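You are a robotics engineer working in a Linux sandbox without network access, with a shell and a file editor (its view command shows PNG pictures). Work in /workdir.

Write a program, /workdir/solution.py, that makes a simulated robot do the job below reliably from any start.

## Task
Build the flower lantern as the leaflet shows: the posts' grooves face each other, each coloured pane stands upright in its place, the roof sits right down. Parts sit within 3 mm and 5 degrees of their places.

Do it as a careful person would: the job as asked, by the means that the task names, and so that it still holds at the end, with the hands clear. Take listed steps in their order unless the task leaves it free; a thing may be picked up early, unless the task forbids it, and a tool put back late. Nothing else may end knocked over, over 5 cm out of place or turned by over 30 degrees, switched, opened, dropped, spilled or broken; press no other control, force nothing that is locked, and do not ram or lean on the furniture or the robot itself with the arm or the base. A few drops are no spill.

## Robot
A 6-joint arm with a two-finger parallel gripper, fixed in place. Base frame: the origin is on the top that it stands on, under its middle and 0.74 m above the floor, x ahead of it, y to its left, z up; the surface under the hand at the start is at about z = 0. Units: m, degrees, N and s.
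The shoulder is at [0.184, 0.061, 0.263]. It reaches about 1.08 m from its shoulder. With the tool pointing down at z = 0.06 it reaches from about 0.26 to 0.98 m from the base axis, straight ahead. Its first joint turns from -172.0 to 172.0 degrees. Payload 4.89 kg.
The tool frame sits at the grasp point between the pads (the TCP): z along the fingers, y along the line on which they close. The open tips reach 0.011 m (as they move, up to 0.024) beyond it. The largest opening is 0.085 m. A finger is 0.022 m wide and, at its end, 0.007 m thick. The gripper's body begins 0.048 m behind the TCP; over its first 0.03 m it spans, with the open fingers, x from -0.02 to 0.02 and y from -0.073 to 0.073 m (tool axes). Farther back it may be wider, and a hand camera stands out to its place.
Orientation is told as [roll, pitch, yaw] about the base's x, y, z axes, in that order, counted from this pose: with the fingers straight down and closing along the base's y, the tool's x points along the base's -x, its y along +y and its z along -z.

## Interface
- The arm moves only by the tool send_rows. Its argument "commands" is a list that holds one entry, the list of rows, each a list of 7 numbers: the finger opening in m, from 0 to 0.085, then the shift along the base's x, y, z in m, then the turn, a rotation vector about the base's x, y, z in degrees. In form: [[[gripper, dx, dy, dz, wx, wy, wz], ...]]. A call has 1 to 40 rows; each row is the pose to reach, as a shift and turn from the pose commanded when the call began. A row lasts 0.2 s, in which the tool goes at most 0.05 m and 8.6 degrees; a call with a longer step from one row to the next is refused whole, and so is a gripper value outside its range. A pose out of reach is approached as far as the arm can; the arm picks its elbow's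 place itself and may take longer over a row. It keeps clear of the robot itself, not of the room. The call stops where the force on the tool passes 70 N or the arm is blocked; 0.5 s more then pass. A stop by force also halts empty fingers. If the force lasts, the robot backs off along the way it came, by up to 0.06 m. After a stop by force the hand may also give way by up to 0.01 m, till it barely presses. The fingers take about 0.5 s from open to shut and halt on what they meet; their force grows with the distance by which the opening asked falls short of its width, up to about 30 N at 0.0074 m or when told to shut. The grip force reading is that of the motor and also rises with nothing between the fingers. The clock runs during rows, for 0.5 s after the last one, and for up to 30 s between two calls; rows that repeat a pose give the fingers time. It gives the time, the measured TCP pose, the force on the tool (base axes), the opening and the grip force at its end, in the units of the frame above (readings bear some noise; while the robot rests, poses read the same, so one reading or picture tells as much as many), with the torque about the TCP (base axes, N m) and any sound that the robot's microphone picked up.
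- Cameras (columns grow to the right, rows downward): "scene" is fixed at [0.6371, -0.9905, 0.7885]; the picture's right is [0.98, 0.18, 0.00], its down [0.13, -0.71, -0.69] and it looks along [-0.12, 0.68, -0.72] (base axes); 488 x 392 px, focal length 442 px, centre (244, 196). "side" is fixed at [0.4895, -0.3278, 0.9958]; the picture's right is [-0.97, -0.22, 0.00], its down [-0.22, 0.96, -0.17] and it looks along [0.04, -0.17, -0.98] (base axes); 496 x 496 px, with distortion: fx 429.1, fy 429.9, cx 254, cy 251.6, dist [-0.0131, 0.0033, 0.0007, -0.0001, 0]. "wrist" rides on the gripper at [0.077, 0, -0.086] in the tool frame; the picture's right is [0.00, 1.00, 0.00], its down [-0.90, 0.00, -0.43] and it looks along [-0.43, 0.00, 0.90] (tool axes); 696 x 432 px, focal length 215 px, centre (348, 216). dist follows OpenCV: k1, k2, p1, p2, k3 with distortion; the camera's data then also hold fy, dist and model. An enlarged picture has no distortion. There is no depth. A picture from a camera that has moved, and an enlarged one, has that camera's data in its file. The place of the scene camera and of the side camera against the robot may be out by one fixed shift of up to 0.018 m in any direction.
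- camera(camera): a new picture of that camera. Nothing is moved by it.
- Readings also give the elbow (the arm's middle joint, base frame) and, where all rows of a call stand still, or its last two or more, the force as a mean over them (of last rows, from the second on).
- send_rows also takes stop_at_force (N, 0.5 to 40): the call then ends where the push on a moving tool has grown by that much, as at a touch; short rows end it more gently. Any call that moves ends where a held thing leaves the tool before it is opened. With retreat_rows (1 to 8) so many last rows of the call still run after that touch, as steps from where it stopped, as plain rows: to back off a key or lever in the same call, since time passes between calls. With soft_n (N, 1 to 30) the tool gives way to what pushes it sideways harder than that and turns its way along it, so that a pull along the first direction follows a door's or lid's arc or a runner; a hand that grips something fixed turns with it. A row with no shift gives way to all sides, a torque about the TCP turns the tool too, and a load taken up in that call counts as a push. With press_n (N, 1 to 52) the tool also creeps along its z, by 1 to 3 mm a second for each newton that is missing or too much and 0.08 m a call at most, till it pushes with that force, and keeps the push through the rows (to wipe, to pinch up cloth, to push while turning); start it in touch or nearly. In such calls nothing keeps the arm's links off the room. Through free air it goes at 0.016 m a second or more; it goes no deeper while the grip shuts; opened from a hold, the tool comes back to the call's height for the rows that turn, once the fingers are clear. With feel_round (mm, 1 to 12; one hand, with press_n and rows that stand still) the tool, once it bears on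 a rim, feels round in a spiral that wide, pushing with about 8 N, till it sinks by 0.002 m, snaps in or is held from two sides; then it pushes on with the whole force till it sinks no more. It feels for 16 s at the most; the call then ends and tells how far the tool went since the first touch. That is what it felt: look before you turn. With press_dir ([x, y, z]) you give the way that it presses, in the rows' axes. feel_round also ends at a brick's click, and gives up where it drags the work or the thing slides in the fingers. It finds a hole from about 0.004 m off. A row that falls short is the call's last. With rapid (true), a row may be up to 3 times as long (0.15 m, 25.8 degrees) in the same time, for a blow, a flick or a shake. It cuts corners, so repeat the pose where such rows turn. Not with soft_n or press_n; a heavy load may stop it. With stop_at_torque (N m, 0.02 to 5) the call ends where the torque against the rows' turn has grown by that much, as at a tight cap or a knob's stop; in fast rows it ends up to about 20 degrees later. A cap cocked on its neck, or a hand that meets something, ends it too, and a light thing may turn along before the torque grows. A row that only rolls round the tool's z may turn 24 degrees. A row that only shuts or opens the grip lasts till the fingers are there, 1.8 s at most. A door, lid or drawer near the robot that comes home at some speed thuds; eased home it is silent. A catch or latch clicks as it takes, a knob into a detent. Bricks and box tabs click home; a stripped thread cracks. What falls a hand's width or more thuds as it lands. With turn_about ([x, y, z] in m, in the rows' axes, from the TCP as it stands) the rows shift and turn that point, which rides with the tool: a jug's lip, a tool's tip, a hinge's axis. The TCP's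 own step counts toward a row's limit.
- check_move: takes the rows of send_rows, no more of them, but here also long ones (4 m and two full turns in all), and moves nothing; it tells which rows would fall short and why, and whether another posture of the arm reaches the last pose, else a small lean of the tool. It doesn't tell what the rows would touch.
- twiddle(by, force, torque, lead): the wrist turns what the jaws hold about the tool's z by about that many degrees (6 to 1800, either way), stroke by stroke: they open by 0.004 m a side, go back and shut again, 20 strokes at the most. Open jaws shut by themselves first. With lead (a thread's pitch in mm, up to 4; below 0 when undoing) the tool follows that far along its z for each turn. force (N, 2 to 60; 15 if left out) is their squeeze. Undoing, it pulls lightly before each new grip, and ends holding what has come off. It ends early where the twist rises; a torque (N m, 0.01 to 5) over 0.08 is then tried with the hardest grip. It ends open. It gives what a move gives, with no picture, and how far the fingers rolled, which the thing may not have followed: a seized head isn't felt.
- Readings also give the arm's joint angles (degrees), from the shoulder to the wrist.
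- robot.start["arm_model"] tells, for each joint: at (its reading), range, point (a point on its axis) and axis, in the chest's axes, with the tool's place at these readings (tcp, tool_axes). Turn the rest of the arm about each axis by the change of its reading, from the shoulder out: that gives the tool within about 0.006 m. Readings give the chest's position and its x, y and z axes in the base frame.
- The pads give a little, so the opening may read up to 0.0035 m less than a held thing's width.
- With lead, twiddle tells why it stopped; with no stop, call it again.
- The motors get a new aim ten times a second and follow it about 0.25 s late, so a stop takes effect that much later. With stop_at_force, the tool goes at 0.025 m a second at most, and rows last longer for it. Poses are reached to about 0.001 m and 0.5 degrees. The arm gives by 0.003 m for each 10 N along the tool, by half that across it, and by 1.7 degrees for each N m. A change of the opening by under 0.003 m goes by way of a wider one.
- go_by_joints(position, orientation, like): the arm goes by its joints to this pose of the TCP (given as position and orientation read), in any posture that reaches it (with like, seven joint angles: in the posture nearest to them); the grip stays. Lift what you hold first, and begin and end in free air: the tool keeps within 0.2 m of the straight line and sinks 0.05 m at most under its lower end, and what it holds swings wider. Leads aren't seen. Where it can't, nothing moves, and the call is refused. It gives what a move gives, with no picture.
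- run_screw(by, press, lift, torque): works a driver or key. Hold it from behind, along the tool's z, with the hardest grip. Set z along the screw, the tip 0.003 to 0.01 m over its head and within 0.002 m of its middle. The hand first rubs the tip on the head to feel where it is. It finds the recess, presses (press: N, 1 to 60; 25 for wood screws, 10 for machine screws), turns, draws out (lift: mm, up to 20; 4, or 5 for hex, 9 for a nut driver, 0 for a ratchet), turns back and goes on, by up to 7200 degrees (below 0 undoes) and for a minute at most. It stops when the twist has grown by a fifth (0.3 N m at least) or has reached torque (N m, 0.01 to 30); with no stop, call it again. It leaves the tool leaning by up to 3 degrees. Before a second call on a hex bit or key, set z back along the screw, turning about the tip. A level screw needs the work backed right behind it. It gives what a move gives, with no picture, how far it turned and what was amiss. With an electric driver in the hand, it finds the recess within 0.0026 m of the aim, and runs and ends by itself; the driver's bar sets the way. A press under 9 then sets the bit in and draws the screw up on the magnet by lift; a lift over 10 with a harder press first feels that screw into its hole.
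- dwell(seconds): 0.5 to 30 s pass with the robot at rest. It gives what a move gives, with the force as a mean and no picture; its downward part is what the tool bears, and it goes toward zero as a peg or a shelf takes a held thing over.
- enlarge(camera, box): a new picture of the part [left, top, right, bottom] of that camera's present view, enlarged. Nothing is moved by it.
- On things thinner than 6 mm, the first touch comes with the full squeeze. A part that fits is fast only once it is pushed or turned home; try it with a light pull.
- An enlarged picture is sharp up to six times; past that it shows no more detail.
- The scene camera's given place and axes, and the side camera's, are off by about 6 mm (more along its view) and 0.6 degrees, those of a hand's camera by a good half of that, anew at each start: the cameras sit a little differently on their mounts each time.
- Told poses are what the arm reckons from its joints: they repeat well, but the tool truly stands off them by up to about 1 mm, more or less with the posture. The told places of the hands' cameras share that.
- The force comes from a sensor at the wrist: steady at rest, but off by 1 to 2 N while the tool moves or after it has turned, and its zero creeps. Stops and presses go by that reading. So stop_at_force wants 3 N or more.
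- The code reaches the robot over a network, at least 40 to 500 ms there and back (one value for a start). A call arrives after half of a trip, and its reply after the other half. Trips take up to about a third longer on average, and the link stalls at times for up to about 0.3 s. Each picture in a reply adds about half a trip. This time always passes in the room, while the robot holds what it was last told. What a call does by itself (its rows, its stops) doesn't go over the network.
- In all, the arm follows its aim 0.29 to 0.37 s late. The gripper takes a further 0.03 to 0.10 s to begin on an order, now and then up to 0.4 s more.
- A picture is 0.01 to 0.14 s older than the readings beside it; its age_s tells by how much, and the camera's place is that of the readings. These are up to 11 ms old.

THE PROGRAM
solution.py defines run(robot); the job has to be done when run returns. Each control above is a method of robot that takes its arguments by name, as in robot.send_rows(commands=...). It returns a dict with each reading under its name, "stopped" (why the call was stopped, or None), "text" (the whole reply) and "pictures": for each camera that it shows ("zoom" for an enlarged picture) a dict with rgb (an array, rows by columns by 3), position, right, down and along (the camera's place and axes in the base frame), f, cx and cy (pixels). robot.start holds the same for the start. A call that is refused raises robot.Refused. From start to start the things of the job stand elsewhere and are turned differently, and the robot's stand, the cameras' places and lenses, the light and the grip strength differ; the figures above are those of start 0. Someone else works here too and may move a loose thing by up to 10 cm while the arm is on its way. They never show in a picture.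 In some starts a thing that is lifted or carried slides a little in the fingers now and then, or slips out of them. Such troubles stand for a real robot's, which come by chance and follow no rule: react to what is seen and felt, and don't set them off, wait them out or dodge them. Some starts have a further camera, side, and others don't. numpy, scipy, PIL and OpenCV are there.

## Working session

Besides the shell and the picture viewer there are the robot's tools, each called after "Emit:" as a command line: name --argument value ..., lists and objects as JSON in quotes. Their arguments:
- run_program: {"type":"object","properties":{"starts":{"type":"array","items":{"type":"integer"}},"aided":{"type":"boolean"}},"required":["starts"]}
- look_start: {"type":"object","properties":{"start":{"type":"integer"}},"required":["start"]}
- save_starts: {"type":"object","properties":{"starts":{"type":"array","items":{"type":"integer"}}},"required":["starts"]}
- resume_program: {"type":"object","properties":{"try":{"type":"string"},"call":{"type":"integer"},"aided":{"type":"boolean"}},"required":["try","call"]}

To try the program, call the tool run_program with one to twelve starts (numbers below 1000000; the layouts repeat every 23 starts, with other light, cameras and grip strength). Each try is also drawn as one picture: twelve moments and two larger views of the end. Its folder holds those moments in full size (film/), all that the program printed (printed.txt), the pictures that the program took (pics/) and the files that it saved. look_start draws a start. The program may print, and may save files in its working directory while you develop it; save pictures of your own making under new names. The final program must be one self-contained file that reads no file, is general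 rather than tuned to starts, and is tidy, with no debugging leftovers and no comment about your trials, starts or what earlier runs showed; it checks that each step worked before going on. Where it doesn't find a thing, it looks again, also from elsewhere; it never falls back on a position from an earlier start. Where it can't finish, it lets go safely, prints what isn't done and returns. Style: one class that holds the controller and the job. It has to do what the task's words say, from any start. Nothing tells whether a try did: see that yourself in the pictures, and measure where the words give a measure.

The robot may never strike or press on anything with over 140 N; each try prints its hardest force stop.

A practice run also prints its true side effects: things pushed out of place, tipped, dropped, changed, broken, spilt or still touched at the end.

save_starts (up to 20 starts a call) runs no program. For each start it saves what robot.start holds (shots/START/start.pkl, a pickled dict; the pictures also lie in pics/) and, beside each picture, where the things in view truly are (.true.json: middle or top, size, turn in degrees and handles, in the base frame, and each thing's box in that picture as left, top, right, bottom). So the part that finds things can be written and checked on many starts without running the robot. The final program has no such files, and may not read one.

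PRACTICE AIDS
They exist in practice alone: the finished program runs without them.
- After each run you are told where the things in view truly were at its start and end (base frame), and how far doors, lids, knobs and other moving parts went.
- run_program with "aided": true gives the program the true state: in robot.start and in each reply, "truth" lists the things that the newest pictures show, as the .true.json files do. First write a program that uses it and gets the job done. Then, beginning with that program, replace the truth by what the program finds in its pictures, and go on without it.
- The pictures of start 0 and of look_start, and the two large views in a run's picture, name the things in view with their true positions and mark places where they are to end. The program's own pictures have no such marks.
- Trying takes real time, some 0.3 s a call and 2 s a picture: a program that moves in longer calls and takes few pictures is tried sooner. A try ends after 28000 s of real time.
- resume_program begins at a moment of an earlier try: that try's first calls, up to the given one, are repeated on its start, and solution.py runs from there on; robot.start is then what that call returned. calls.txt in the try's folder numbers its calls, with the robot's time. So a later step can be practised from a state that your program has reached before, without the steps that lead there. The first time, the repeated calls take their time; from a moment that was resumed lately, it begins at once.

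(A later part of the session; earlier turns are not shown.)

```bash
cd /workdir && cat src/30_vision.py src/40_search.py src/50_arm.py
```

```text
# ---------------------------------------------------------------- fitting models to pictures

def mount_for(picture):
    """A camera's corrections: none yet for its pose, and the gains that make its dull colours grey."""
    rgb = np.asarray(picture["rgb"], float).reshape(-1, 3)
    red, green, blue = rgb.T
    dull = rgb[(rgb.min(1) > 60) & (rgb.min(1) > 0.62 * rgb.max(1)) & (green ** 2 < 1.25 * red * blue)]
    return Record(pose=np.eye(4), gain=np.median(dull.mean(1, keepdims=True) / dull, 0) if len(dull) else 1.0)


def view_of(picture, mount, screens=()):
    """A picture with its camera. Screens, such as the hand, hide what is behind them."""
    axes = Rotation.from_matrix(np.c_[picture["right"], picture["down"], picture["along"]]).as_matrix()
    return Record(rgb=cv2.GaussianBlur(np.float32(picture["rgb"] * mount.gain), (0, 0), 0.7),
                  told=pose_of(picture["position"], axes), mount=mount, f=picture["f"],
                  centre=np.array([picture["cx"], picture["cy"]]) - 0.5, screens=list(screens))


def eye_of(view):
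    return view.told @ view.mount.pose


def project(view, points):
    eye = eye_of(view)
    local = (points - eye[:3, 3]) @ eye[:3, :3]
    return local[..., :2] / np.maximum(local[..., 2:], 0.005) * view.f + view.centre


def in_picture(view, pixels, margin=3):
    return ((pixels > margin) & (pixels < np.array(view.rgb.shape[1::-1]) - 1 - margin)).all(-1)


def pixels_at(image, pixels):
    flat = pixels.reshape(len(pixels), -1, 2).astype(np.float32)
    values = cv2.remap(image, flat, None, cv2.INTER_LINEAR, borderMode=cv2.BORDER_REPLICATE)
    return values.reshape(pixels.shape[:-1] + image.shape[2:])


def in_sight(view, points, things):
    """Which points are in the picture with none of the things in front of them."""
    free = in_picture(view, project(view, points))
    for thing in [*things, *view.screens]:
        back = inverse(thing.pose)
        eye = (back @ eye_of(view))[:3, 3]
        rays = carried(back, points[free]) - eye
        clear = np.ones(len(rays), bool)
        for walls in thing.shape.walls:
            slope = rays @ walls[:, :3].T + 1e-12
            cut = -(walls[:, :3] @ eye + walls[:, 3] + 0.4 * MM) / slope
            enter = np.where(slope < 0, cut, 0).max(1, initial=0)
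            clear &= (enter <= 0) | (enter > np.where(slope > 0, cut, 1).min(1, initial=1))
        free[free] = clear
    return free


def outline(view, thing, things):
    """Points on those edges of a thing that show in a view, and the edges' directions."""
    shape = thing.shape
    sight = unit((inverse(thing.pose) @ eye_of(view))[:3, 3] - shape.points)
    facing = np.sort([(sight * shape.left).sum(1), (sight * shape.right).sum(1)], axis=0)
    shows = (facing[0] <= 0) & (facing[1] > 0) | shape.sharp & (facing[0] > 0.12)
    points, along = carried(thing.pose, shape.points[shows]), shape.along[shows] @ thing.pose[:3, :3].T
    free = in_sight(view, points, things)
    return points[free], along[free]


def edges_near(view, pixels, across, reach, keep=6):
    """Offsets and strengths of the strongest edges that cross short lines through the pixels."""
    steps = np.arange(-np.ceil(reach.max()) - 2, np.ceil(reach.max()) + 3)
    sideways = np.array([-1.5, 0, 1.5])[:, None] * (across[:, ::-1] * [1, -1])[:, None, None]
    strips = pixels_at(view.rgb, (pixels[:, None] + steps[:, None] * across[:, None])[:, :, None] + sideways)
    profile = strips.mean(2)
    slope = norm(profile[:, 2:] - profile[:, :-2], axis=2) / 2
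    skew = norm(strips[:, 2:-2, 2] - strips[:, 2:-2, 0], axis=2) / 3
    before, here, after = slope[:, :-2], slope[:, 1:-1], slope[:, 2:]
    offset = steps[2:-2] + 0.5 * (before - after) / np.minimum(before - 2 * here + after, -1e-6)
    peak = (here >= before) & (here > after) & (np.abs(steps[2:-2]) <= reach[:, None])
    contrast = np.where(peak, np.maximum(here - 1.5 * skew, 0), 0)
    best = np.argsort(-contrast, axis=1)[:, :keep]
    contrast = np.take_along_axis(contrast, best, 1)
    return np.take_along_axis(offset * peak, best, 1), contrast ** 2 / (contrast ** 2 + 3.0 ** 2)


def freedom(things, spread, pivot=None):
    """Things that a fit may move together about a pivot, with the doubt of their pose in its axes."""
    return Record(things=things, spread=spread, pivot=things[0].pose if pivot is None else pivot,
                  poses=[thing.pose for thing in things], move=np.eye(4))


def edge_evidence(views, subjects, freedoms, things, span):
    """For each visible edge point: nearby image edges, and how its pixel moves with every freedom."""
    parts = []
    for view, thing in itertools.product(views, subjects):
        points, along = outline(view, thing, things)
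        if len(points) == 0:
            continue
        eye, pixels = eye_of(view), project(view, points)
        across = unit(project(view, points + 1e-4 * along) - pixels)[:, ::-1] * [1, -1]
        scale = view.f / ((points - eye[:3, 3]) @ eye[:3, 2])
        pull = scale[:, None] * np.c_[across, -(across * (pixels - view.centre)).sum(1) / view.f] @ eye[:3, :3].T
        slopes = []
        for free in freedoms:
            sign, pivot = any(thing is other for other in free.things), free.move @ free.pivot
            if free.things[0] is view.mount:
                sign, pivot = -1, eye
            twist = np.cross(points - pivot[:3, 3], pull)
            slopes.append(sign * np.c_[pull @ pivot[:3, :3], twist @ pivot[:3, :3]] * free.spread)
        slopes, blur = np.hstack(slopes), np.hypot(0.7, 0.25 * MM * scale)
        reach = np.minimum(span * norm(slopes, axis=1) + 3 * blur, 80)
        parts.append((slopes, blur, *edges_near(view, pixels, across, reach)))
    return [np.concatenate(column) for column in zip(*parts)]


def fit(views, subjects, freedoms, things, tries=40):
    """Moves the freedoms until the subjects' edges lie on edges of the pictures.

    Gives the share of the subjects' visible edge points that found one."""
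    random, state = np.random.default_rng(0), np.zeros(6 * len(freedoms))
    for width, count in ((1.0, tries), (0.3, tries // 4 + 1), (0.05, 1)):
        evidence = edge_evidence(views, subjects, freedoms, things, 3 * width)
        if not evidence:
            return 0.0
        slopes, blur, offsets, strengths = evidence
        steps = width * random.normal(size=(count, len(state))) * (np.arange(count) > 0)[:, None]
        for share in (0.5, 0.35, 0.25, 0.15, 0.1, 0.05, 0, 0, 0):
            loose = np.maximum(blur, share * width * norm(slopes, axis=1))
            misses = offsets - (steps @ slopes.T)[..., None]
            votes = strengths * np.exp(-0.5 * np.minimum((misses / loose[:, None]) ** 2, 50))
            trust = 1 / (votes.sum(2) + 0.15) / loose ** 2
            stiffness = (slopes.T * (votes.sum(2) * trust)[:, None]) @ slopes + 3 * np.eye(len(state))
            force = ((votes * misses).sum(2) * trust) @ slopes - 3 * (state + steps)
            steps = steps + np.linalg.solve(stiffness, force[..., None])[..., 0]
        best = np.argmax(votes.max(2).sum(1) - 1.5 * ((state + steps) ** 2).sum(1))
        state = state + steps[best]
        for free, change in zip(freedoms, state.reshape(-1, 6)):
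            change = change * free.spread
            free.move = free.pivot @ shift(*change[:3]) @ turn(np.degrees(change[3:])) @ inverse(free.pivot)
            for thing, pose in zip(free.things, free.poses):
                thing.pose = free.move @ pose
    return votes[best].max(1).sum() / (len(slopes) + 5)


# ---------------------------------------------------------------- finding things

def tinted(rgb, colour):
    hue, saturation, value = cv2.split(cv2.cvtColor(np.float32(rgb / 255), cv2.COLOR_RGB2HSV))
    first, last, palest, deepest, darkest = COLOURS[colour]
    match = ((hue - first) % 360 < last - first) & (saturation > palest) & (saturation < deepest) & (value > darkest)
    return match | (colour == "cream") & (value > 0.93) & (saturation < 0.1)


def colour_share(views, thing, others):
    """How much of the thing's visible skin has the thing's colour."""
    points = carried(thing.pose, thing.shape.skin)
    hits = [tinted(pixels_at(view.rgb, project(view, points)[:, None]), thing.colour)[in_sight(view, points, others)]
            for view in views]
    return np.concatenate(hits).sum() / (sum(map(len, hits)) + 5)


def leaf_height(views, pane, others):
    """The summed heights of the dark leaves in a pane's print; they belong below its middle."""
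    spots = block(np.arange(-30, 31), (0,), np.arange(-48, 49)) * MM
    points, total = carried(pane.pose, spots), 0
    for view in views:
        rgb = pixels_at(view.rgb, project(view, points)[:, None])[:, 0]
        leaf = (rgb.max(1) < 0.55 * np.median(rgb.max(1))) & (rgb[:, 1] > 0.97 * rgb.max(1))
        total += spots[leaf & in_sight(view, points, others), 2].sum()
    return total


def find_board(views, cell=0.008):
    """The board's rough pose and how well it matches, from a plan of the table's green and wooden patches."""
    steps = np.arange(-1.1, 1.1, cell)
    plan = np.zeros((len(steps), len(steps), 3), np.float32)
    points = np.stack([*np.meshgrid(steps, steps), np.full(plan.shape[:2], 0.015)], -1)
    for view in views:
        rgb = pixels_at(view.rgb, project(view, points))
        mat, wood = tinted(rgb, "mat"), tinted(rgb, "wood")
        grey = (rgb.min(2) > 70) & (rgb.min(2) > 0.88 * rgb.max(2))
        plan += np.dstack([mat, wood, grey]) * in_sight(view, points.reshape(-1, 3), []).reshape(*plan.shape[:2], 1)
    near = np.arange(-46, 47) * cell
    patch = np.stack([*np.meshgrid(near, near), np.zeros((len(near), len(near)))], -1)
    best = (-np.inf, None)
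    for angle in range(0, 360, 3):
        local = patch @ turn(angle * Z)[:3, :3]
        board, wider, fittings = ((np.abs(local[:, :, None] - shape.middles) < shape.halves + grow)[..., :2].all(3).any(2)
                                  for shape, grow in ((BOARD, 0), (BOARD, 0.03), (FITTINGS, 0)))
        wanted = np.float32(np.dstack([2.0 * (board & ~fittings) - wider, fittings, 0.3 * wider - board]))
        _, score, _, (column, row) = cv2.minMaxLoc(cv2.matchTemplate(plan, wanted, cv2.TM_CCORR))
        if score / board.sum() > best[0]:
            best = score / board.sum(), shift(steps[column] - near[0], steps[row] - near[0]) @ turn(angle * Z)
    return best


def clues(view, thing, others):
    """Pixel distances to the thing's colour, and to edges of eight directions, that the others don't account for."""
    tint = cv2.morphologyEx(np.uint8(tinted(view.rgb, thing.colour)), cv2.MORPH_OPEN, np.ones((2, 2)))
    edges = cv2.Canny(np.uint8(view.rgb.clip(0, 255)), 25, 50, L2gradient=True) & cv2.dilate(tint, np.ones((7, 7)))
    for other in others:
        if other.colour:
            lines = project(view, carried(other.pose, other.shape.lines))
            cv2.polylines(edges, list(np.int32(lines.round())), False, 0, 3)
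        if other.colour == thing.colour:
            for solid in other.shape.solids:
                rim = cv2.convexHull(np.int32(project(view, carried(other.pose, solid)).round()))
                cv2.polylines(cv2.fillConvexPoly(tint, rim, 0), [rim], True, 0, 4)
    dx, dy = cv2.Sobel(view.rgb, -1, 1, 0), cv2.Sobel(view.rgb, -1, 0, 1)
    heading = np.arctan2(-2 * (dx * dy).sum(2), (dy ** 2 - dx ** 2).sum(2)) * 4 / np.pi
    masks = [(edges > 0) & (np.abs((heading - k + 4) % 8 - 4) < 1) for k in range(8)] + [tint > 0]
    return np.stack([cv2.distanceTransform(np.uint8(~mask), cv2.DIST_L2, 3) for mask in masks])


def likeness(views, maps, shape, poses, slack):
    """A quick score, from 0 to 1, of many poses at once; slack is the miss in pixels that still counts."""
    pick = np.random.default_rng(0).permutation(len(shape.points))[:90 if shape.sharp.any() else 250]
    points, along, left, right = (np.float32(a[pick].T) for a in (shape.points, shape.along, shape.left, shape.right))
    skin = np.float32(shape.skin[::len(shape.skin) // 30].T)
    total = np.zeros(len(poses))
    for view, distances in zip(views, maps):
        local = np.float32(inverse(eye_of(view)) @ poses)
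        axes, origin = local[:, :3, :3], local[:, :3, 3:]

        def nearness(spots, layer):
            column, row = (np.clip(spots[:, k] / spots[:, 2] * view.f + view.centre[k] + 0.5, 0,
                                   distances.shape[2 - k] - 1).astype(int) for k in (0, 1))
            return np.maximum(1 - distances[layer, row, column] / slack, 0)

        eye = -(axes * origin).sum(1)
        first, second = eye @ left > (points * left).sum(0), eye @ right > (points * right).sum(0)
        shows = (first ^ second) | first & shape.sharp[pick]
        spots, ways = axes @ points + origin, axes @ along
        flat = ways[:, :2] * spots[:, 2:] - spots[:, :2] * ways[:, 2:]
        heading = np.rint(np.arctan2(flat[:, 1], flat[:, 0]) * (8 / np.pi)).astype(int) % 8
        total += 0.65 * (nearness(spots, heading) * shows).sum(1) / (shows.sum(1) + 1)
        total += 0.35 * nearness(axes @ skin + origin, 8).mean(1)
    return total / len(views)


def likely_poses(views, thing, others, middle, seed, count=16000):
    """Distinct poses, best first, bred from random ones that touch the thing's colour in most views."""
    random, shape = np.random.default_rng(seed), thing.shape
    maps = [clues(view, thing, others) for view in views]
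    spots = np.c_[middle[:2] + random.uniform(-0.42, 0.42, (600000, 2)), 0.18 * random.random(600000) ** 1.7]
    votes = 0
    for view, distances in zip(views, maps):
        pixels = project(view, spots)
        inside = in_picture(view, pixels)
        column, row = np.int32(pixels.round() * inside[:, None]).T
        votes = votes + (inside & (distances[8, row, column] < 1.5))
    spots = spots[votes >= max(2, len(views) - 1)]
    if len(spots) == 0:
        return []
    poses = turn(random.uniform(0, 360, (count, 1)) * Z) @ np.array(thing.rests)[random.integers(len(thing.rests), size=count)]
    poses = turn(random.normal(size=(count, 3)) * random.choice([0, 0, 10, 25, 60], (count, 1))) @ poses
    touching = shape.skin[random.integers(len(shape.skin), size=count)]
    poses[:, :3, 3] = spots[random.integers(len(spots), size=count)] - (poses[:, :3, :3] @ touching[..., None])[..., 0]
    scores = np.concatenate([likeness(views, maps, shape, some, 12) for some in np.array_split(poses, 8)])
    size = norm(shape.points, axis=1).max()
    for step, keep in zip(np.geomspace(8, 0.8, 12), np.geomspace(300, 30, 12).astype(int)):
        poses, brood = poses[np.argsort(-scores)[:keep]], 3000 // keep
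        moves = random.normal(size=(keep, brood, 6)) * (random.random((keep, brood, 6)) < 0.5) * step * MM
        moves[:, 0] = 0
        moves[..., 3:] /= np.sqrt((shape.skin ** 2).sum(1).mean() - (shape.skin ** 2).mean(0))
        moves = moves.reshape(-1, 6)
        young = poses.repeat(brood, 0) @ pose_of(moves[:, :3]) @ turn(np.degrees(moves[:, 3:]))
        marks = likeness(views, maps, shape, young, 2.5 + step).reshape(keep, brood)
        poses, scores = young[marks.argmax(1) + brood * np.arange(keep)], marks.max(1)
    distinct = []
    for pose in poses[np.argsort(-scores)]:
        if all(norm(pose[:3, 3] - other[:3, 3]) + size * norm(np.cross(pose[:3, 2], other[:3, 2])) > 0.008
               for other in distinct):
            distinct.append(pose)
    return distinct[:4]


# ---------------------------------------------------------------- the arm, the hand and its grips

SHOULDER = np.array([0.06, 0.0, 0.263])
UPPER_ARM, FOREARM, SIDE_OFFSET, WRIST_OFFSET, TOOL_LENGTH = 0.425, 0.392, 0.134, 0.1, 0.242
HAND_CAMERA = shift(0.077, 0.0, -0.086) @ turn(-25.54 * Y) @ turn(90 * Z)
CLEAR_SIGHT = unit(np.array([-0.12, 0.0, 1.0]))
WIDEST = 0.085


def arm_at(tools):
    """Where the arm's joints are for each tool pose, and whether it can take that pose."""
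    forward = tools[..., :3, 2]
    wrist = tools[..., :3, 3] - TOOL_LENGTH * forward - SHOULDER
    radius = np.maximum(norm(wrist[..., :2], axis=-1), SIDE_OFFSET)
    heading = np.degrees(np.arctan2(wrist[..., 1], wrist[..., 0]) - np.arcsin(SIDE_OFFSET / radius))
    side = turn(heading[..., None] * Z)[..., :3, 1]
    link = unit(np.cross(side, forward))
    end = wrist + WRIST_OFFSET * link - SIDE_OFFSET * side
    span = norm(end, axis=-1, keepdims=True)
    bend = np.arccos(np.clip((UPPER_ARM ** 2 + span ** 2 - FOREARM ** 2) / (2 * UPPER_ARM * span), -1, 1))
    elbow = UPPER_ARM / span * (np.cos(bend) * end + np.sin(bend) * np.cross(end, side))
    able = (span[..., 0] < UPPER_ARM + FOREARM - 0.006) & (radius > 0.28) & (np.abs((side * forward).sum(-1)) < 0.93)
    return Record(able=able, span=span[..., 0], heading=heading, side=side, link=link,
                  wrist=wrist + SHOULDER, end=end + SHOULDER, elbow=elbow + SHOULDER)


def stance_of(tool):
    """A tool pose as position, lean (a turn vector) and yaw, the yaw being one that the last joint can have."""
    lean = unit(np.cross(-Z, tool[:3, 2])) * np.degrees(np.arccos(np.clip(-tool[2, 2], -1, 1)))
    level, heading = turn(-lean) @ tool @ DOWN, arm_at(tool).heading
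    yaw = (np.degrees(np.arctan2(level[1, 0], level[0, 0])) - heading + 180) % 360 - 180 + heading
    return np.r_[tool[:3, 3], lean, yaw]


def tool_at(stances):
    return pose_of(stances[..., :3]) @ turn(stances[..., 3:6]) @ turn(stances[..., 6:] * Z) @ DOWN


def route(start, end, step=0.035, swing=7.5):
    first, last = stance_of(start), stance_of(end)
    change = last - first
    count = int(max(norm(change[:3]) / step, (norm(change[3:6]) + abs(change[6])) / swing)) + 1
    return tool_at(np.linspace(first, last, count + 1)[1:])


def within_reach(tool):
    """The pose, leant away from the shoulder by as little as lets the arm reach it."""
    leans = np.arange(0, 46)[:, None] * unit(np.cross(tool[:3, 3] - SHOULDER, Z))
    options = pose_of(tool[:3, 3], turn(leans)[:, :3, :3] @ tool[:3, :3])
    return options[arm_at(options).able.argmax()]


def boxes_of(things):
    return (np.concatenate([thing.pose @ pose_of(thing.shape.middles) for thing in things]),
            np.concatenate([thing.shape.halves for thing in things]))


def gaps(frames, halves, obstacles, enough=0.04):
    """For boxes (poses by boxes), the distance to the nearest obstacle along a separating axis."""
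    poses, sizes = obstacles
    back = inverse(poses)
    middles = np.moveaxis(carried(back, frames[..., :3, 3].reshape(-1, 3)), 0, 1).reshape(*frames.shape[:2], -1, 3)
    rough = norm(np.maximum(np.abs(middles) - sizes, 0), axis=-1) - norm(halves, axis=1)[:, None]
    case, box, obstacle = np.nonzero(rough < enough)
    own = np.swapaxes(back[obstacle, :3, :3] @ frames[case, box, :3, :3], 1, 2)
    axes = np.concatenate([np.broadcast_to(np.eye(3), own.shape), own,
                           unit(np.cross(own[:, :, None], np.eye(3)).reshape(-1, 9, 3) + 1e-6)], axis=1)
    apart = (np.abs(axes @ middles[case, box, obstacle, :, None]) - np.abs(axes) @ sizes[obstacle, :, None]
             - np.abs(axes @ np.swapaxes(own, 1, 2)) @ halves[box, :, None])
    least = np.full(frames.shape[:2], enough)
    np.minimum.at(least, (case, box), apart.max((1, 2), initial=-1))
    return least


def shape_gaps(poses, shape, obstacles):
    return gaps(poses[:, None] @ pose_of(shape.middles), shape.halves, obstacles)


def arm_gaps(tools, obstacles):
    """The least distance from the wrist's housings and the forearm to an obstacle."""
    arm = arm_at(tools)
    links = [(arm.wrist + 0.05 * arm.link, arm.link), (arm.end + 0.06 * arm.side, arm.link),
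             ((arm.end + arm.elbow) / 2, unit(arm.end - arm.elbow))]
    frames = [pose_of(middle, np.stack([way, arm.side, np.cross(way, arm.side)], -1)) for middle, way in links]
    halves = np.array([[0.1, 0.045, 0.06], [0.045, 0.125, 0.045], [FOREARM / 2, 0.045, 0.045]])
    return gaps(np.stack(frames, 1), halves, obstacles).min(1)


def way_out(tools):
    """The most upward direction in which open fingers slide off what is between them."""
    closing = tools[..., :3, 1]
    return unit(Z - closing[..., 2:] * closing - 1e-3 * tools[..., :3, 2])


def grips_of(*families):
    """Tool poses in a part's frame, with their widths and costs.

    A family gives the width, the turns of the part that look alike to the hand, tool poses on its
    surface where the fingers go in, how deep they go with the cost of that, and their leans."""
    found = []
    for width, alike, entries, depths, leans in families:
        for entry, (depth, cost), lean in itertools.product(entries, depths.items(), {*leans, *(-a for a in leans)}):
            ahead = (depth / 2 - 11 * abs(np.sin(np.radians(lean)))) * MM / np.cos(np.radians(lean))
            tool = entry @ shift(z=depth * MM / 2) @ turn(lean * Y) @ shift(z=ahead - finger_reach(width))
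            found += [(same @ tool @ roll, width, cost) for same, roll in itertools.product(alike, turns_of(2))]
    poses, widths, costs = map(np.array, zip(*found))
    _, distinct = np.unique(np.rint(poses / MM).astype(int), axis=0, return_index=True)
    return Record(poses=poses[distinct], widths=widths[distinct], costs=costs[distinct])


SLIGHT, STEEP = (0, 4, 8, 10, 12, 16, 20, 30, 45), (0, 15, 30, 45, 60)
FROM_X, FROM_Y = turn(-90 * Y), turn(90 * Z) @ turn(-90 * Y)

# For each kind of part: its shape, the turns that leave it the same, the ways it can lie, how far it
# sinks into its place, and its grips.
KINDS = dict(
    base=dict(shape=BASE, same=turns_of(4), rests=[np.eye(4)]),
    candle=dict(shape=CANDLE, same=turns_of(24), rests=[np.eye(4), turn(90 * X)], entry=0.005, grips=grips_of(
        (0.038, turns_of(72), [shift(z=0.015) @ DOWN], {21: 0, 15: 2, 11: 4}, SLIGHT),
        (0.038, turns_of(24), [shift(0.019, 0, z) @ FROM_X for z in (0.004, 0.01)], {33: 1, 26: 1.5}, STEEP),
        (0.038, turns_of(24), [shift(z=-0.015)], {21: 2}, STEEP))),
    post=dict(shape=POST, same=turn(np.outer((0, 180), unit(X + Y))), rests=[np.eye(4)] + list(turn(90 * X) @ turns_of(4)), entry=0.016, grips=grips_of(
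        (0.016, turns_of(4), [shift(z=0.0675) @ DOWN], {36: 0, 24: 1}, SLIGHT),
        (0.016, turns_of(4), [shift(0.008, 0, z) @ FROM_X for z in np.arange(-4, 5) * 0.013], {14.5: 1, 10: 2.5}, STEEP),
        (0.016, turns_of(4), [shift(z=-0.0675)], {24: 2}, STEEP))),
    pane=dict(shape=PANE, same=turns_of(2), rests=[np.eye(4), turn(90 * X), turn(90 * X)], entry=0.119, grips=grips_of(
        (0.003, turns_of(2), [shift(z=0.0545) @ DOWN], {34: 0, 22: 1}, SLIGHT),
        (0.003, turns_of(2), [shift(x, 0, 0.0545) @ DOWN for x in (-0.028, -0.014, 0.014, 0.028)]
         + [shift(0.039, 0, z) @ FROM_X for z in np.arange(-3, 4) * 0.014]
         + [shift(x, 0, -0.0545) for x in (-0.028, 0, 0.028)], {28: 1.5, 16: 2.5}, STEEP),
        (0.078, turns_of(2), [shift(0, 0.0015, z) @ FROM_Y for z in np.arange(-4, 5) * 0.01],
         {12: 2, 7: 2.5, 2: 3.5}, (0, 10, 20, 30, 40, 50)))),
    roof=dict(shape=ROOF, same=turns_of(4), rests=[np.eye(4)], entry=0.009, grips=grips_of(
        (0.025, turns_of(4), [shift(z=0.044) @ DOWN], {20: 0, 15: 1.5}, SLIGHT))))
```

```bash
cd /workdir && sed -n 1,270p src/60_job.py
```

```text
# ---------------------------------------------------------------- the job

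SLIDING = doubt(1.5, 1.5, 0.1, 0, 0, 0.7)
SEARCH_PATTERN = MM * np.array([(0, 0, 0), (1.2, 0, 0), (-1.2, 0, 0), (0, 1.2, 0), (0, -1.2, 0), (2.2, 0, 0), (-2.2, 0, 0)])


class LanternBuilder:
    """A step that goes wrong raises RuntimeError and is tried again; LookupError ends the job."""

    def __init__(self, robot):
        self.robot = robot
        self.held = self.grip = self.grip_index = self.mount = self.board = self.base = None
        self.things, self.parts = [], []
        self.opening = WIDEST
        self.read(robot.start)
        self.aim = self.tool

    # ------------------------------------------------------------ moving

    def read(self, reply):
        axes = Rotation.from_euler("xyz", reply["orientation"], degrees=True).as_matrix()
        self.tool, self.width = pose_of(reply["position"], axes) @ DOWN, reply["gripper_width"]
        if self.held:
            self.held.pose = self.tool @ inverse(self.grip)

    def send(self, poses, **options):
        """Moves through the poses; tells whether the last was reached."""
        for first in range(0, len(poses), 30):
            batch = poses[first:first + 30]
            rows = np.c_[np.full(len(batch), self.opening), batch[:, :3, 3] - self.aim[:3, 3],
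                         turn_between(self.aim, batch)]
            width = self.width
            reply = self.robot.send_rows(commands=[rows.tolist()], **options)
            self.read(reply)
            halted = reply["stopped"] or "out of reach" in reply["text"]
            self.aim = self.tool if halted else batch[-1]
            if self.held and ("left the tool" in reply["text"] or self.width < 0.4 * width):
                self.held.lost, self.held = True, None
                raise RuntimeError("it slipped out of the fingers")
            if halted:
                return False
        return True

    def set_fingers(self, opening):
        self.opening = float(np.clip(opening, 0, WIDEST))
        self.send(np.array([self.aim] * 3))

    def feel(self, goal, force=8.0, step=0.004):
        """Moves slowly to the goal; tells whether it got there without meeting anything."""
        return self.send(route(self.aim, goal, step, 2), stop_at_force=force)

    def obstacles(self, *ignored):
        return boxes_of(without(self.present(), self.held, *ignored))

    def room_at(self, tools):
        """The least distance from the hand, the arm and what is held to anything else."""
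        obstacles, hand = self.obstacles(), hand_shape(self.width, max(self.opening - self.width, 0) / 2)
        room = np.minimum(shape_gaps(tools, hand, obstacles).min(1), arm_gaps(tools, obstacles))
        for sag in (0, 0.02) if self.held else ():
            room = np.minimum(room, shape_gaps(shift(z=-sag) @ tools @ inverse(self.grip), self.held.shape, obstacles).min(1))
        return room

    def travel(self, goal):
        """Goes straight up, across at the least height that clears everything, and straight down."""
        lowest = (max if any(thing.lost for thing in self.things) else min)(self.aim[2, 3], goal[2, 3])
        for height in lowest + np.arange(0, 0.4, 0.01):
            start, end = (within_reach(shift(z=max(height - pose[2, 3], 0)) @ pose) for pose in (self.aim, goal))
            if self.room_at(np.r_[[start], route(start, end, 0.015)]).min() > 0.02:
                corners = [self.aim, start, end, goal]
                legs = [route(a, b) for a, b in zip(corners, corners[1:]) if not np.allclose(a, b, atol=1e-4)]
                if not self.send(np.concatenate(legs + [[goal]])):
                    raise RuntimeError("the arm was stopped on its way")
                return
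        raise RuntimeError("there is no clear way")

    def rise(self, height):
        self.send(route(self.aim, within_reach(shift(z=max(height - self.aim[2, 3], 0)) @ self.aim)))

    # ------------------------------------------------------------ seeing

    def present(self):
        """The things whose places are known; fitted parts go wherever the base goes."""
        for part in self.parts:
            if part.fitted:
                part.pose, part.lost = self.base.pose @ part.place, self.base.lost
        return [thing for thing in self.things if not thing.lost]

    def lantern(self):
        return [self.base] + [thing for thing in self.present() if thing.fitted]

    def hand_view(self, picture):
        return view_of(picture, self.mount, [Record(pose=self.tool, shape=hand_shape(self.width))])

    def snap(self, points, margin=0.015):
        """A picture from the hand's camera, enlarged to just show the points."""
        local = carried(inverse(self.tool @ HAND_CAMERA @ self.mount.pose), points)
        wide = self.robot.start["pictures"]["wrist"]
        size = np.array(np.shape(wide["rgb"])[1::-1])
        pixels = np.concatenate([(local[:, :2] + side) / np.maximum(local[:, 2:], 0.03) for side in (margin, -margin)])
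        pixels = np.clip(pixels * wide["f"] + [wide["cx"], wide["cy"]], 0, size)
        half = size / 2 * max((np.ptp(pixels, axis=0) / size).max(), 1 / 6)
        middle = np.clip((pixels.min(0) + pixels.max(0)) / 2, half, size - half)
        box = np.rint(np.r_[middle - half, middle + half]).astype(int).tolist()
        return self.hand_view(self.robot.enlarge(camera="wrist", box=box)["pictures"]["zoom"])

    def face(self, middle, lean=(0, 0), distance=0.26, yaw=None):
        """Brings the camera to look at a point, from as many degrees toward the board's x and y as the arm can."""
        wanted = np.cross(Z, self.board.pose[:3, :2] @ lean)
        outward = unit(np.cross(middle - SHOULDER, Z))
        heading = arm_at(pose_of(middle) @ DOWN).heading
        yaw = stance_of(self.aim)[6] if yaw is None else yaw + stance_of(self.board.pose @ DOWN)[6]
        share, out, swing, back = np.array(list(itertools.product(
            (1, 0.6, 0.3), (0, 8, 16, 24, 32), (0, -30, 30, -60, 60, -90, 90), (0, 0.04, 0.08, 0.14)))).T
        yaws = np.clip((yaw + swing - heading + 180) % 360 - 180, -135, 135) + heading
        tools = tool_at(np.c_[np.tile(middle, (len(out), 1)), np.outer(share, wanted) + np.outer(out, outward), yaws])
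        tools = tools @ pose_of(-HAND_CAMERA[:3, 3] - np.outer(distance + back, CLEAR_SIGHT))
        cost = 4 * (1 - share) + out / 10 + np.abs(swing) / 50 + back / 0.05
        cost[~arm_at(tools).able | (self.room_at(tools) < 0.03) | (tools[:, 2, 3] < 0.17)] = np.inf
        if np.isinf(cost.min()):
            raise RuntimeError("there is no place to look from")
        self.travel(tools[cost.argmin()])

    def look(self, points, *where):
        self.face((points.min(0) + points.max(0)) / 2, *where)
        return self.snap(points)

    def survey(self, middle, reach, distance, leans):
        """Pictures of a patch of the table from several sides."""
        corners = middle * [1, 1, 0] + block((-1.4, 1.4), (-1, 1), (0,)) * reach @ self.board.pose[:3, :3].T
        if not self.held:
            self.opening = WIDEST
        return [self.look(corners, lean, distance, 90) for lean in leans]

    def measure(self, thing, views, spread):
        """Fits a resting thing to the views; gives how well its edges and colour then match."""
        others, group = without(self.present(), thing), self.lantern() if thing is self.base else [thing]
        support = fit(views, group, [freedom(group, spread)], [thing, *others])
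        thing.pose = levelled(thing.pose)
        return support * min(colour_share(views, thing, others) / 0.55, 1)

    def best_pose(self, thing, poses, views, spread):
        results = []
        for thing.pose in poses:
            results.append((self.measure(thing, views, spread), thing.pose))
        score, thing.pose = max(results, key=lambda result: result[0])
        return score

    def recognise(self, thing, views):
        """Fits a thing that is about where it is thought to be, and tells which way round it is."""
        self.measure(thing, views, doubt(3, 3, 3, 3, 3, 12 if thing.kind == "post" else 3))
        ways = thing.pose[None]
        if thing.kind in ("candle", "post", "pane"):
            ways = thing.pose @ turn(np.outer((0, 180), X))
            if abs(thing.pose[2, 2]) > 0.9:
                ways = ways[ways[:, 2, 2] > 0]
            elif thing.kind == "pane":
                ways = ways[[int(leaf_height(views, thing, without(self.present(), thing)) > 0)]]
        if thing.kind == "post":
            ways = np.concatenate(ways[:, None] @ turns_of(4))
        thing.sure = self.best_pose(thing, ways, views, doubt(0.5, 0.5, 1, 0.3, 0.3, 3)) > 0.4
        thing.lost = not thing.sure
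        if thing.kind == "candle":
            thing.pose = most_like(thing.pose @ turns_of(360), self.board.pose)
        return thing.sure

    def inspect(self, thing):
        points = corners_of(thing)
        return self.recognise(thing, [self.look(points, lean) for lean in ((-22, -10), (22, -10), (0, 20))])

    def guesses(self, thing, views, middle, seed=0):
        """Poses at which the views seem to show the thing, best first."""
        others, found = without(self.present(), thing), []
        twins = [other for other in others if other.kind == thing.kind or other is self.board]
        for thing.pose in likely_poses(views, thing, others, middle, seed) + thing.haunts:
            score = self.measure(thing, views, doubt(2, 2, 2, 3, 3, 6))
            if score > 0.25 and shape_gaps(thing.pose[None], thing.shape, boxes_of(twins)).min() > -0.006:
                found.append((score, thing.pose))
        return [pose for _, pose in sorted(found, key=lambda guess: -guess[0])]

    def find(self, thing):
        """Makes sure of a thing's pose: looks where it should be, round there, then over the board and beside it."""
        if not thing.lost and (thing.sure or self.inspect(thing)):
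            return
        places = [thing.pose[:3, 3].copy(), *carried(self.board.pose, np.array(
            [(0, -0.05, 0), (-0.27, -0.1, 0), (0, -0.3, 0), (0.27, -0.1, 0), (-0.3, 0.15, 0), (0, 0.08, 0)]))]
        for seed, middle in enumerate(places):
            views = self.survey(middle, 0.17, 0.42, ((-18, -12), (18, -12), (18, 12), (-18, 12)))
            for pose in self.guesses(thing, views, middle, seed)[:2]:
                thing.pose, thing.lost = pose, False
                if self.inspect(thing):
                    return
        raise LookupError(f"the {thing.name} is nowhere to be seen")

    def find_base(self, like):
        """Of the base's four equal sides, that one counts as its back which is most like the given pose's."""
        self.find(self.base)
        self.base.pose = most_like(self.base.pose @ self.base.same, like)

    # ------------------------------------------------------------ taking stock

    def add(self, name, pose, colour, shape=None, kind=None):
        thing = Record(name=name, pose=pose, colour=colour, kind=kind, lost=False, sure=False, fitted=False,
                       haunts=[], tries=0, **KINDS.get(kind, dict(shape=shape)))
        self.things.append(thing)
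        return thing

    def locate_board(self):
        """Finds the board in the first pictures, or else by looking round, and confirms it from above."""
        self.board = self.add("board", np.eye(4), "mat", BOARD)
        fittings = self.add("stand, rack and rail", np.eye(4), "wood", FITTINGS)
        room = [self.board, fittings, self.add("table", np.eye(4), None, TABLE), self.add("wall", np.eye(4), None, WALL)]
        leaflet = self.add("leaflet", np.eye(4), "cream", LEAFLET)
        views = [view_of(picture, mount_for(picture)) for picture in self.robot.start["pictures"].values()]
        self.rise(0.4)
        for heading in (0, -45, 45, -90, 90):
            score, pose = find_board(views)
            for thing in room:
                thing.pose = pose
            leaflet.pose = pose @ LEAFLET_PLACE
            if score > 0.8:
                self.face((pose @ shift(0, -0.06, 0))[:3, 3], (0, -5), 0.52, 90)
            else:
                self.send(route(self.aim, turn(heading * Z) @ shift(0.55, 0, 0.45) @ DOWN))
            picture = self.robot.camera(camera="wrist")["pictures"]["wrist"]
            self.mount = mount_for(picture)
            views = [self.hand_view(picture)]
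            support = fit(views, room[:2], [freedom(self.things, doubt(12, 12, 0.1, 0.1, 0.1, 2)),
                                            freedom([self.mount], doubt(1, 1, 4, 0.4, 0.4, 0.1))], self.things, 200)
            if support > 0.42:
                return views
            scene = self.robot.camera(camera="scene")["pictures"]["scene"]
            views.append(view_of(scene, mount_for(scene)))
        raise LookupError("the work board is nowhere to be seen")

    def calibrate(self, views, *parts):
        """Fits the camera's seat on the hand together with the board and the given parts."""
        room = [thing for thing in self.things if not thing.kind]
        freedoms = [freedom([self.mount], doubt(3, 3, 3, 0.4, 0.4, 0.4))]
        freedoms += [freedom(group, doubt(3, 3, 0.5, 0.05, 0.05, 0.5)) for group in (room, *([part] for part in parts))]
        fit(views, [*room[:2], *parts], freedoms, self.present())

    def take_stock(self):
        """Finds the board and every part, calibrates the hand's camera, and lists the parts in the leaflet's order."""
        views = self.locate_board()
        middle = (self.board.pose @ shift(0, -0.06, 0))[:3, 3]
        overview = self.survey(middle, 0.23, 0.5, ((-16, -12), (16, -12), (0, 12)))
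        self.calibrate(views + overview)
        posts = [self.add("post", self.board.pose @ socket, "wood", kind="post") for socket in STAND_SOCKETS]
        shares = {colour: [colour_share(overview, Record(pose=self.board.pose @ slot, shape=PANE, colour=colour), self.things)
                           for slot in RACK_SLOTS] for colour in PANE_PLACES}
        order = max(itertools.permutations(PANE_PLACES), key=lambda row: sum(shares[c][k] for k, c in enumerate(row)))
        panes = [self.add(f"{colour} pane", self.board.pose @ RACK_SLOTS[order.index(colour)], colour, kind="pane")
                 for colour in PANE_PLACES]
        for kind, colour in (("base", "wood"), ("roof", "wood"), ("candle", "cream")):
            part = self.add(kind, pose_of(middle), colour, kind=kind)
            guesses = self.guesses(part, overview, middle)
            part.pose, part.lost = (guesses + [pose_of(middle)])[0], not guesses
        self.base, roof, candle = self.things[-3:]
        if self.base.lost:
            self.find(self.base)
        groups = [(panes, ((-20, 0), 0.3, 0), ((-20, -25), 0.3, 45)),
                  ([self.base], ((0, -20), 0.24, 90), ((20, 10), 0.24, 0), ((-20, 10), 0.24, -90)),
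                  (posts, ((15, 15), 0.26, -45), ((-15, -15), 0.26, 0))]
        close = [[self.look(corners_of(*parts), *where) for where in places] for parts, *places in groups]
        self.calibrate(overview + sum(close, []), self.base)
        for (parts, *_), pictures in zip(groups, close):
            for part in parts:
                self.recognise(part, pictures)
        self.find_base(self.board.pose)
```

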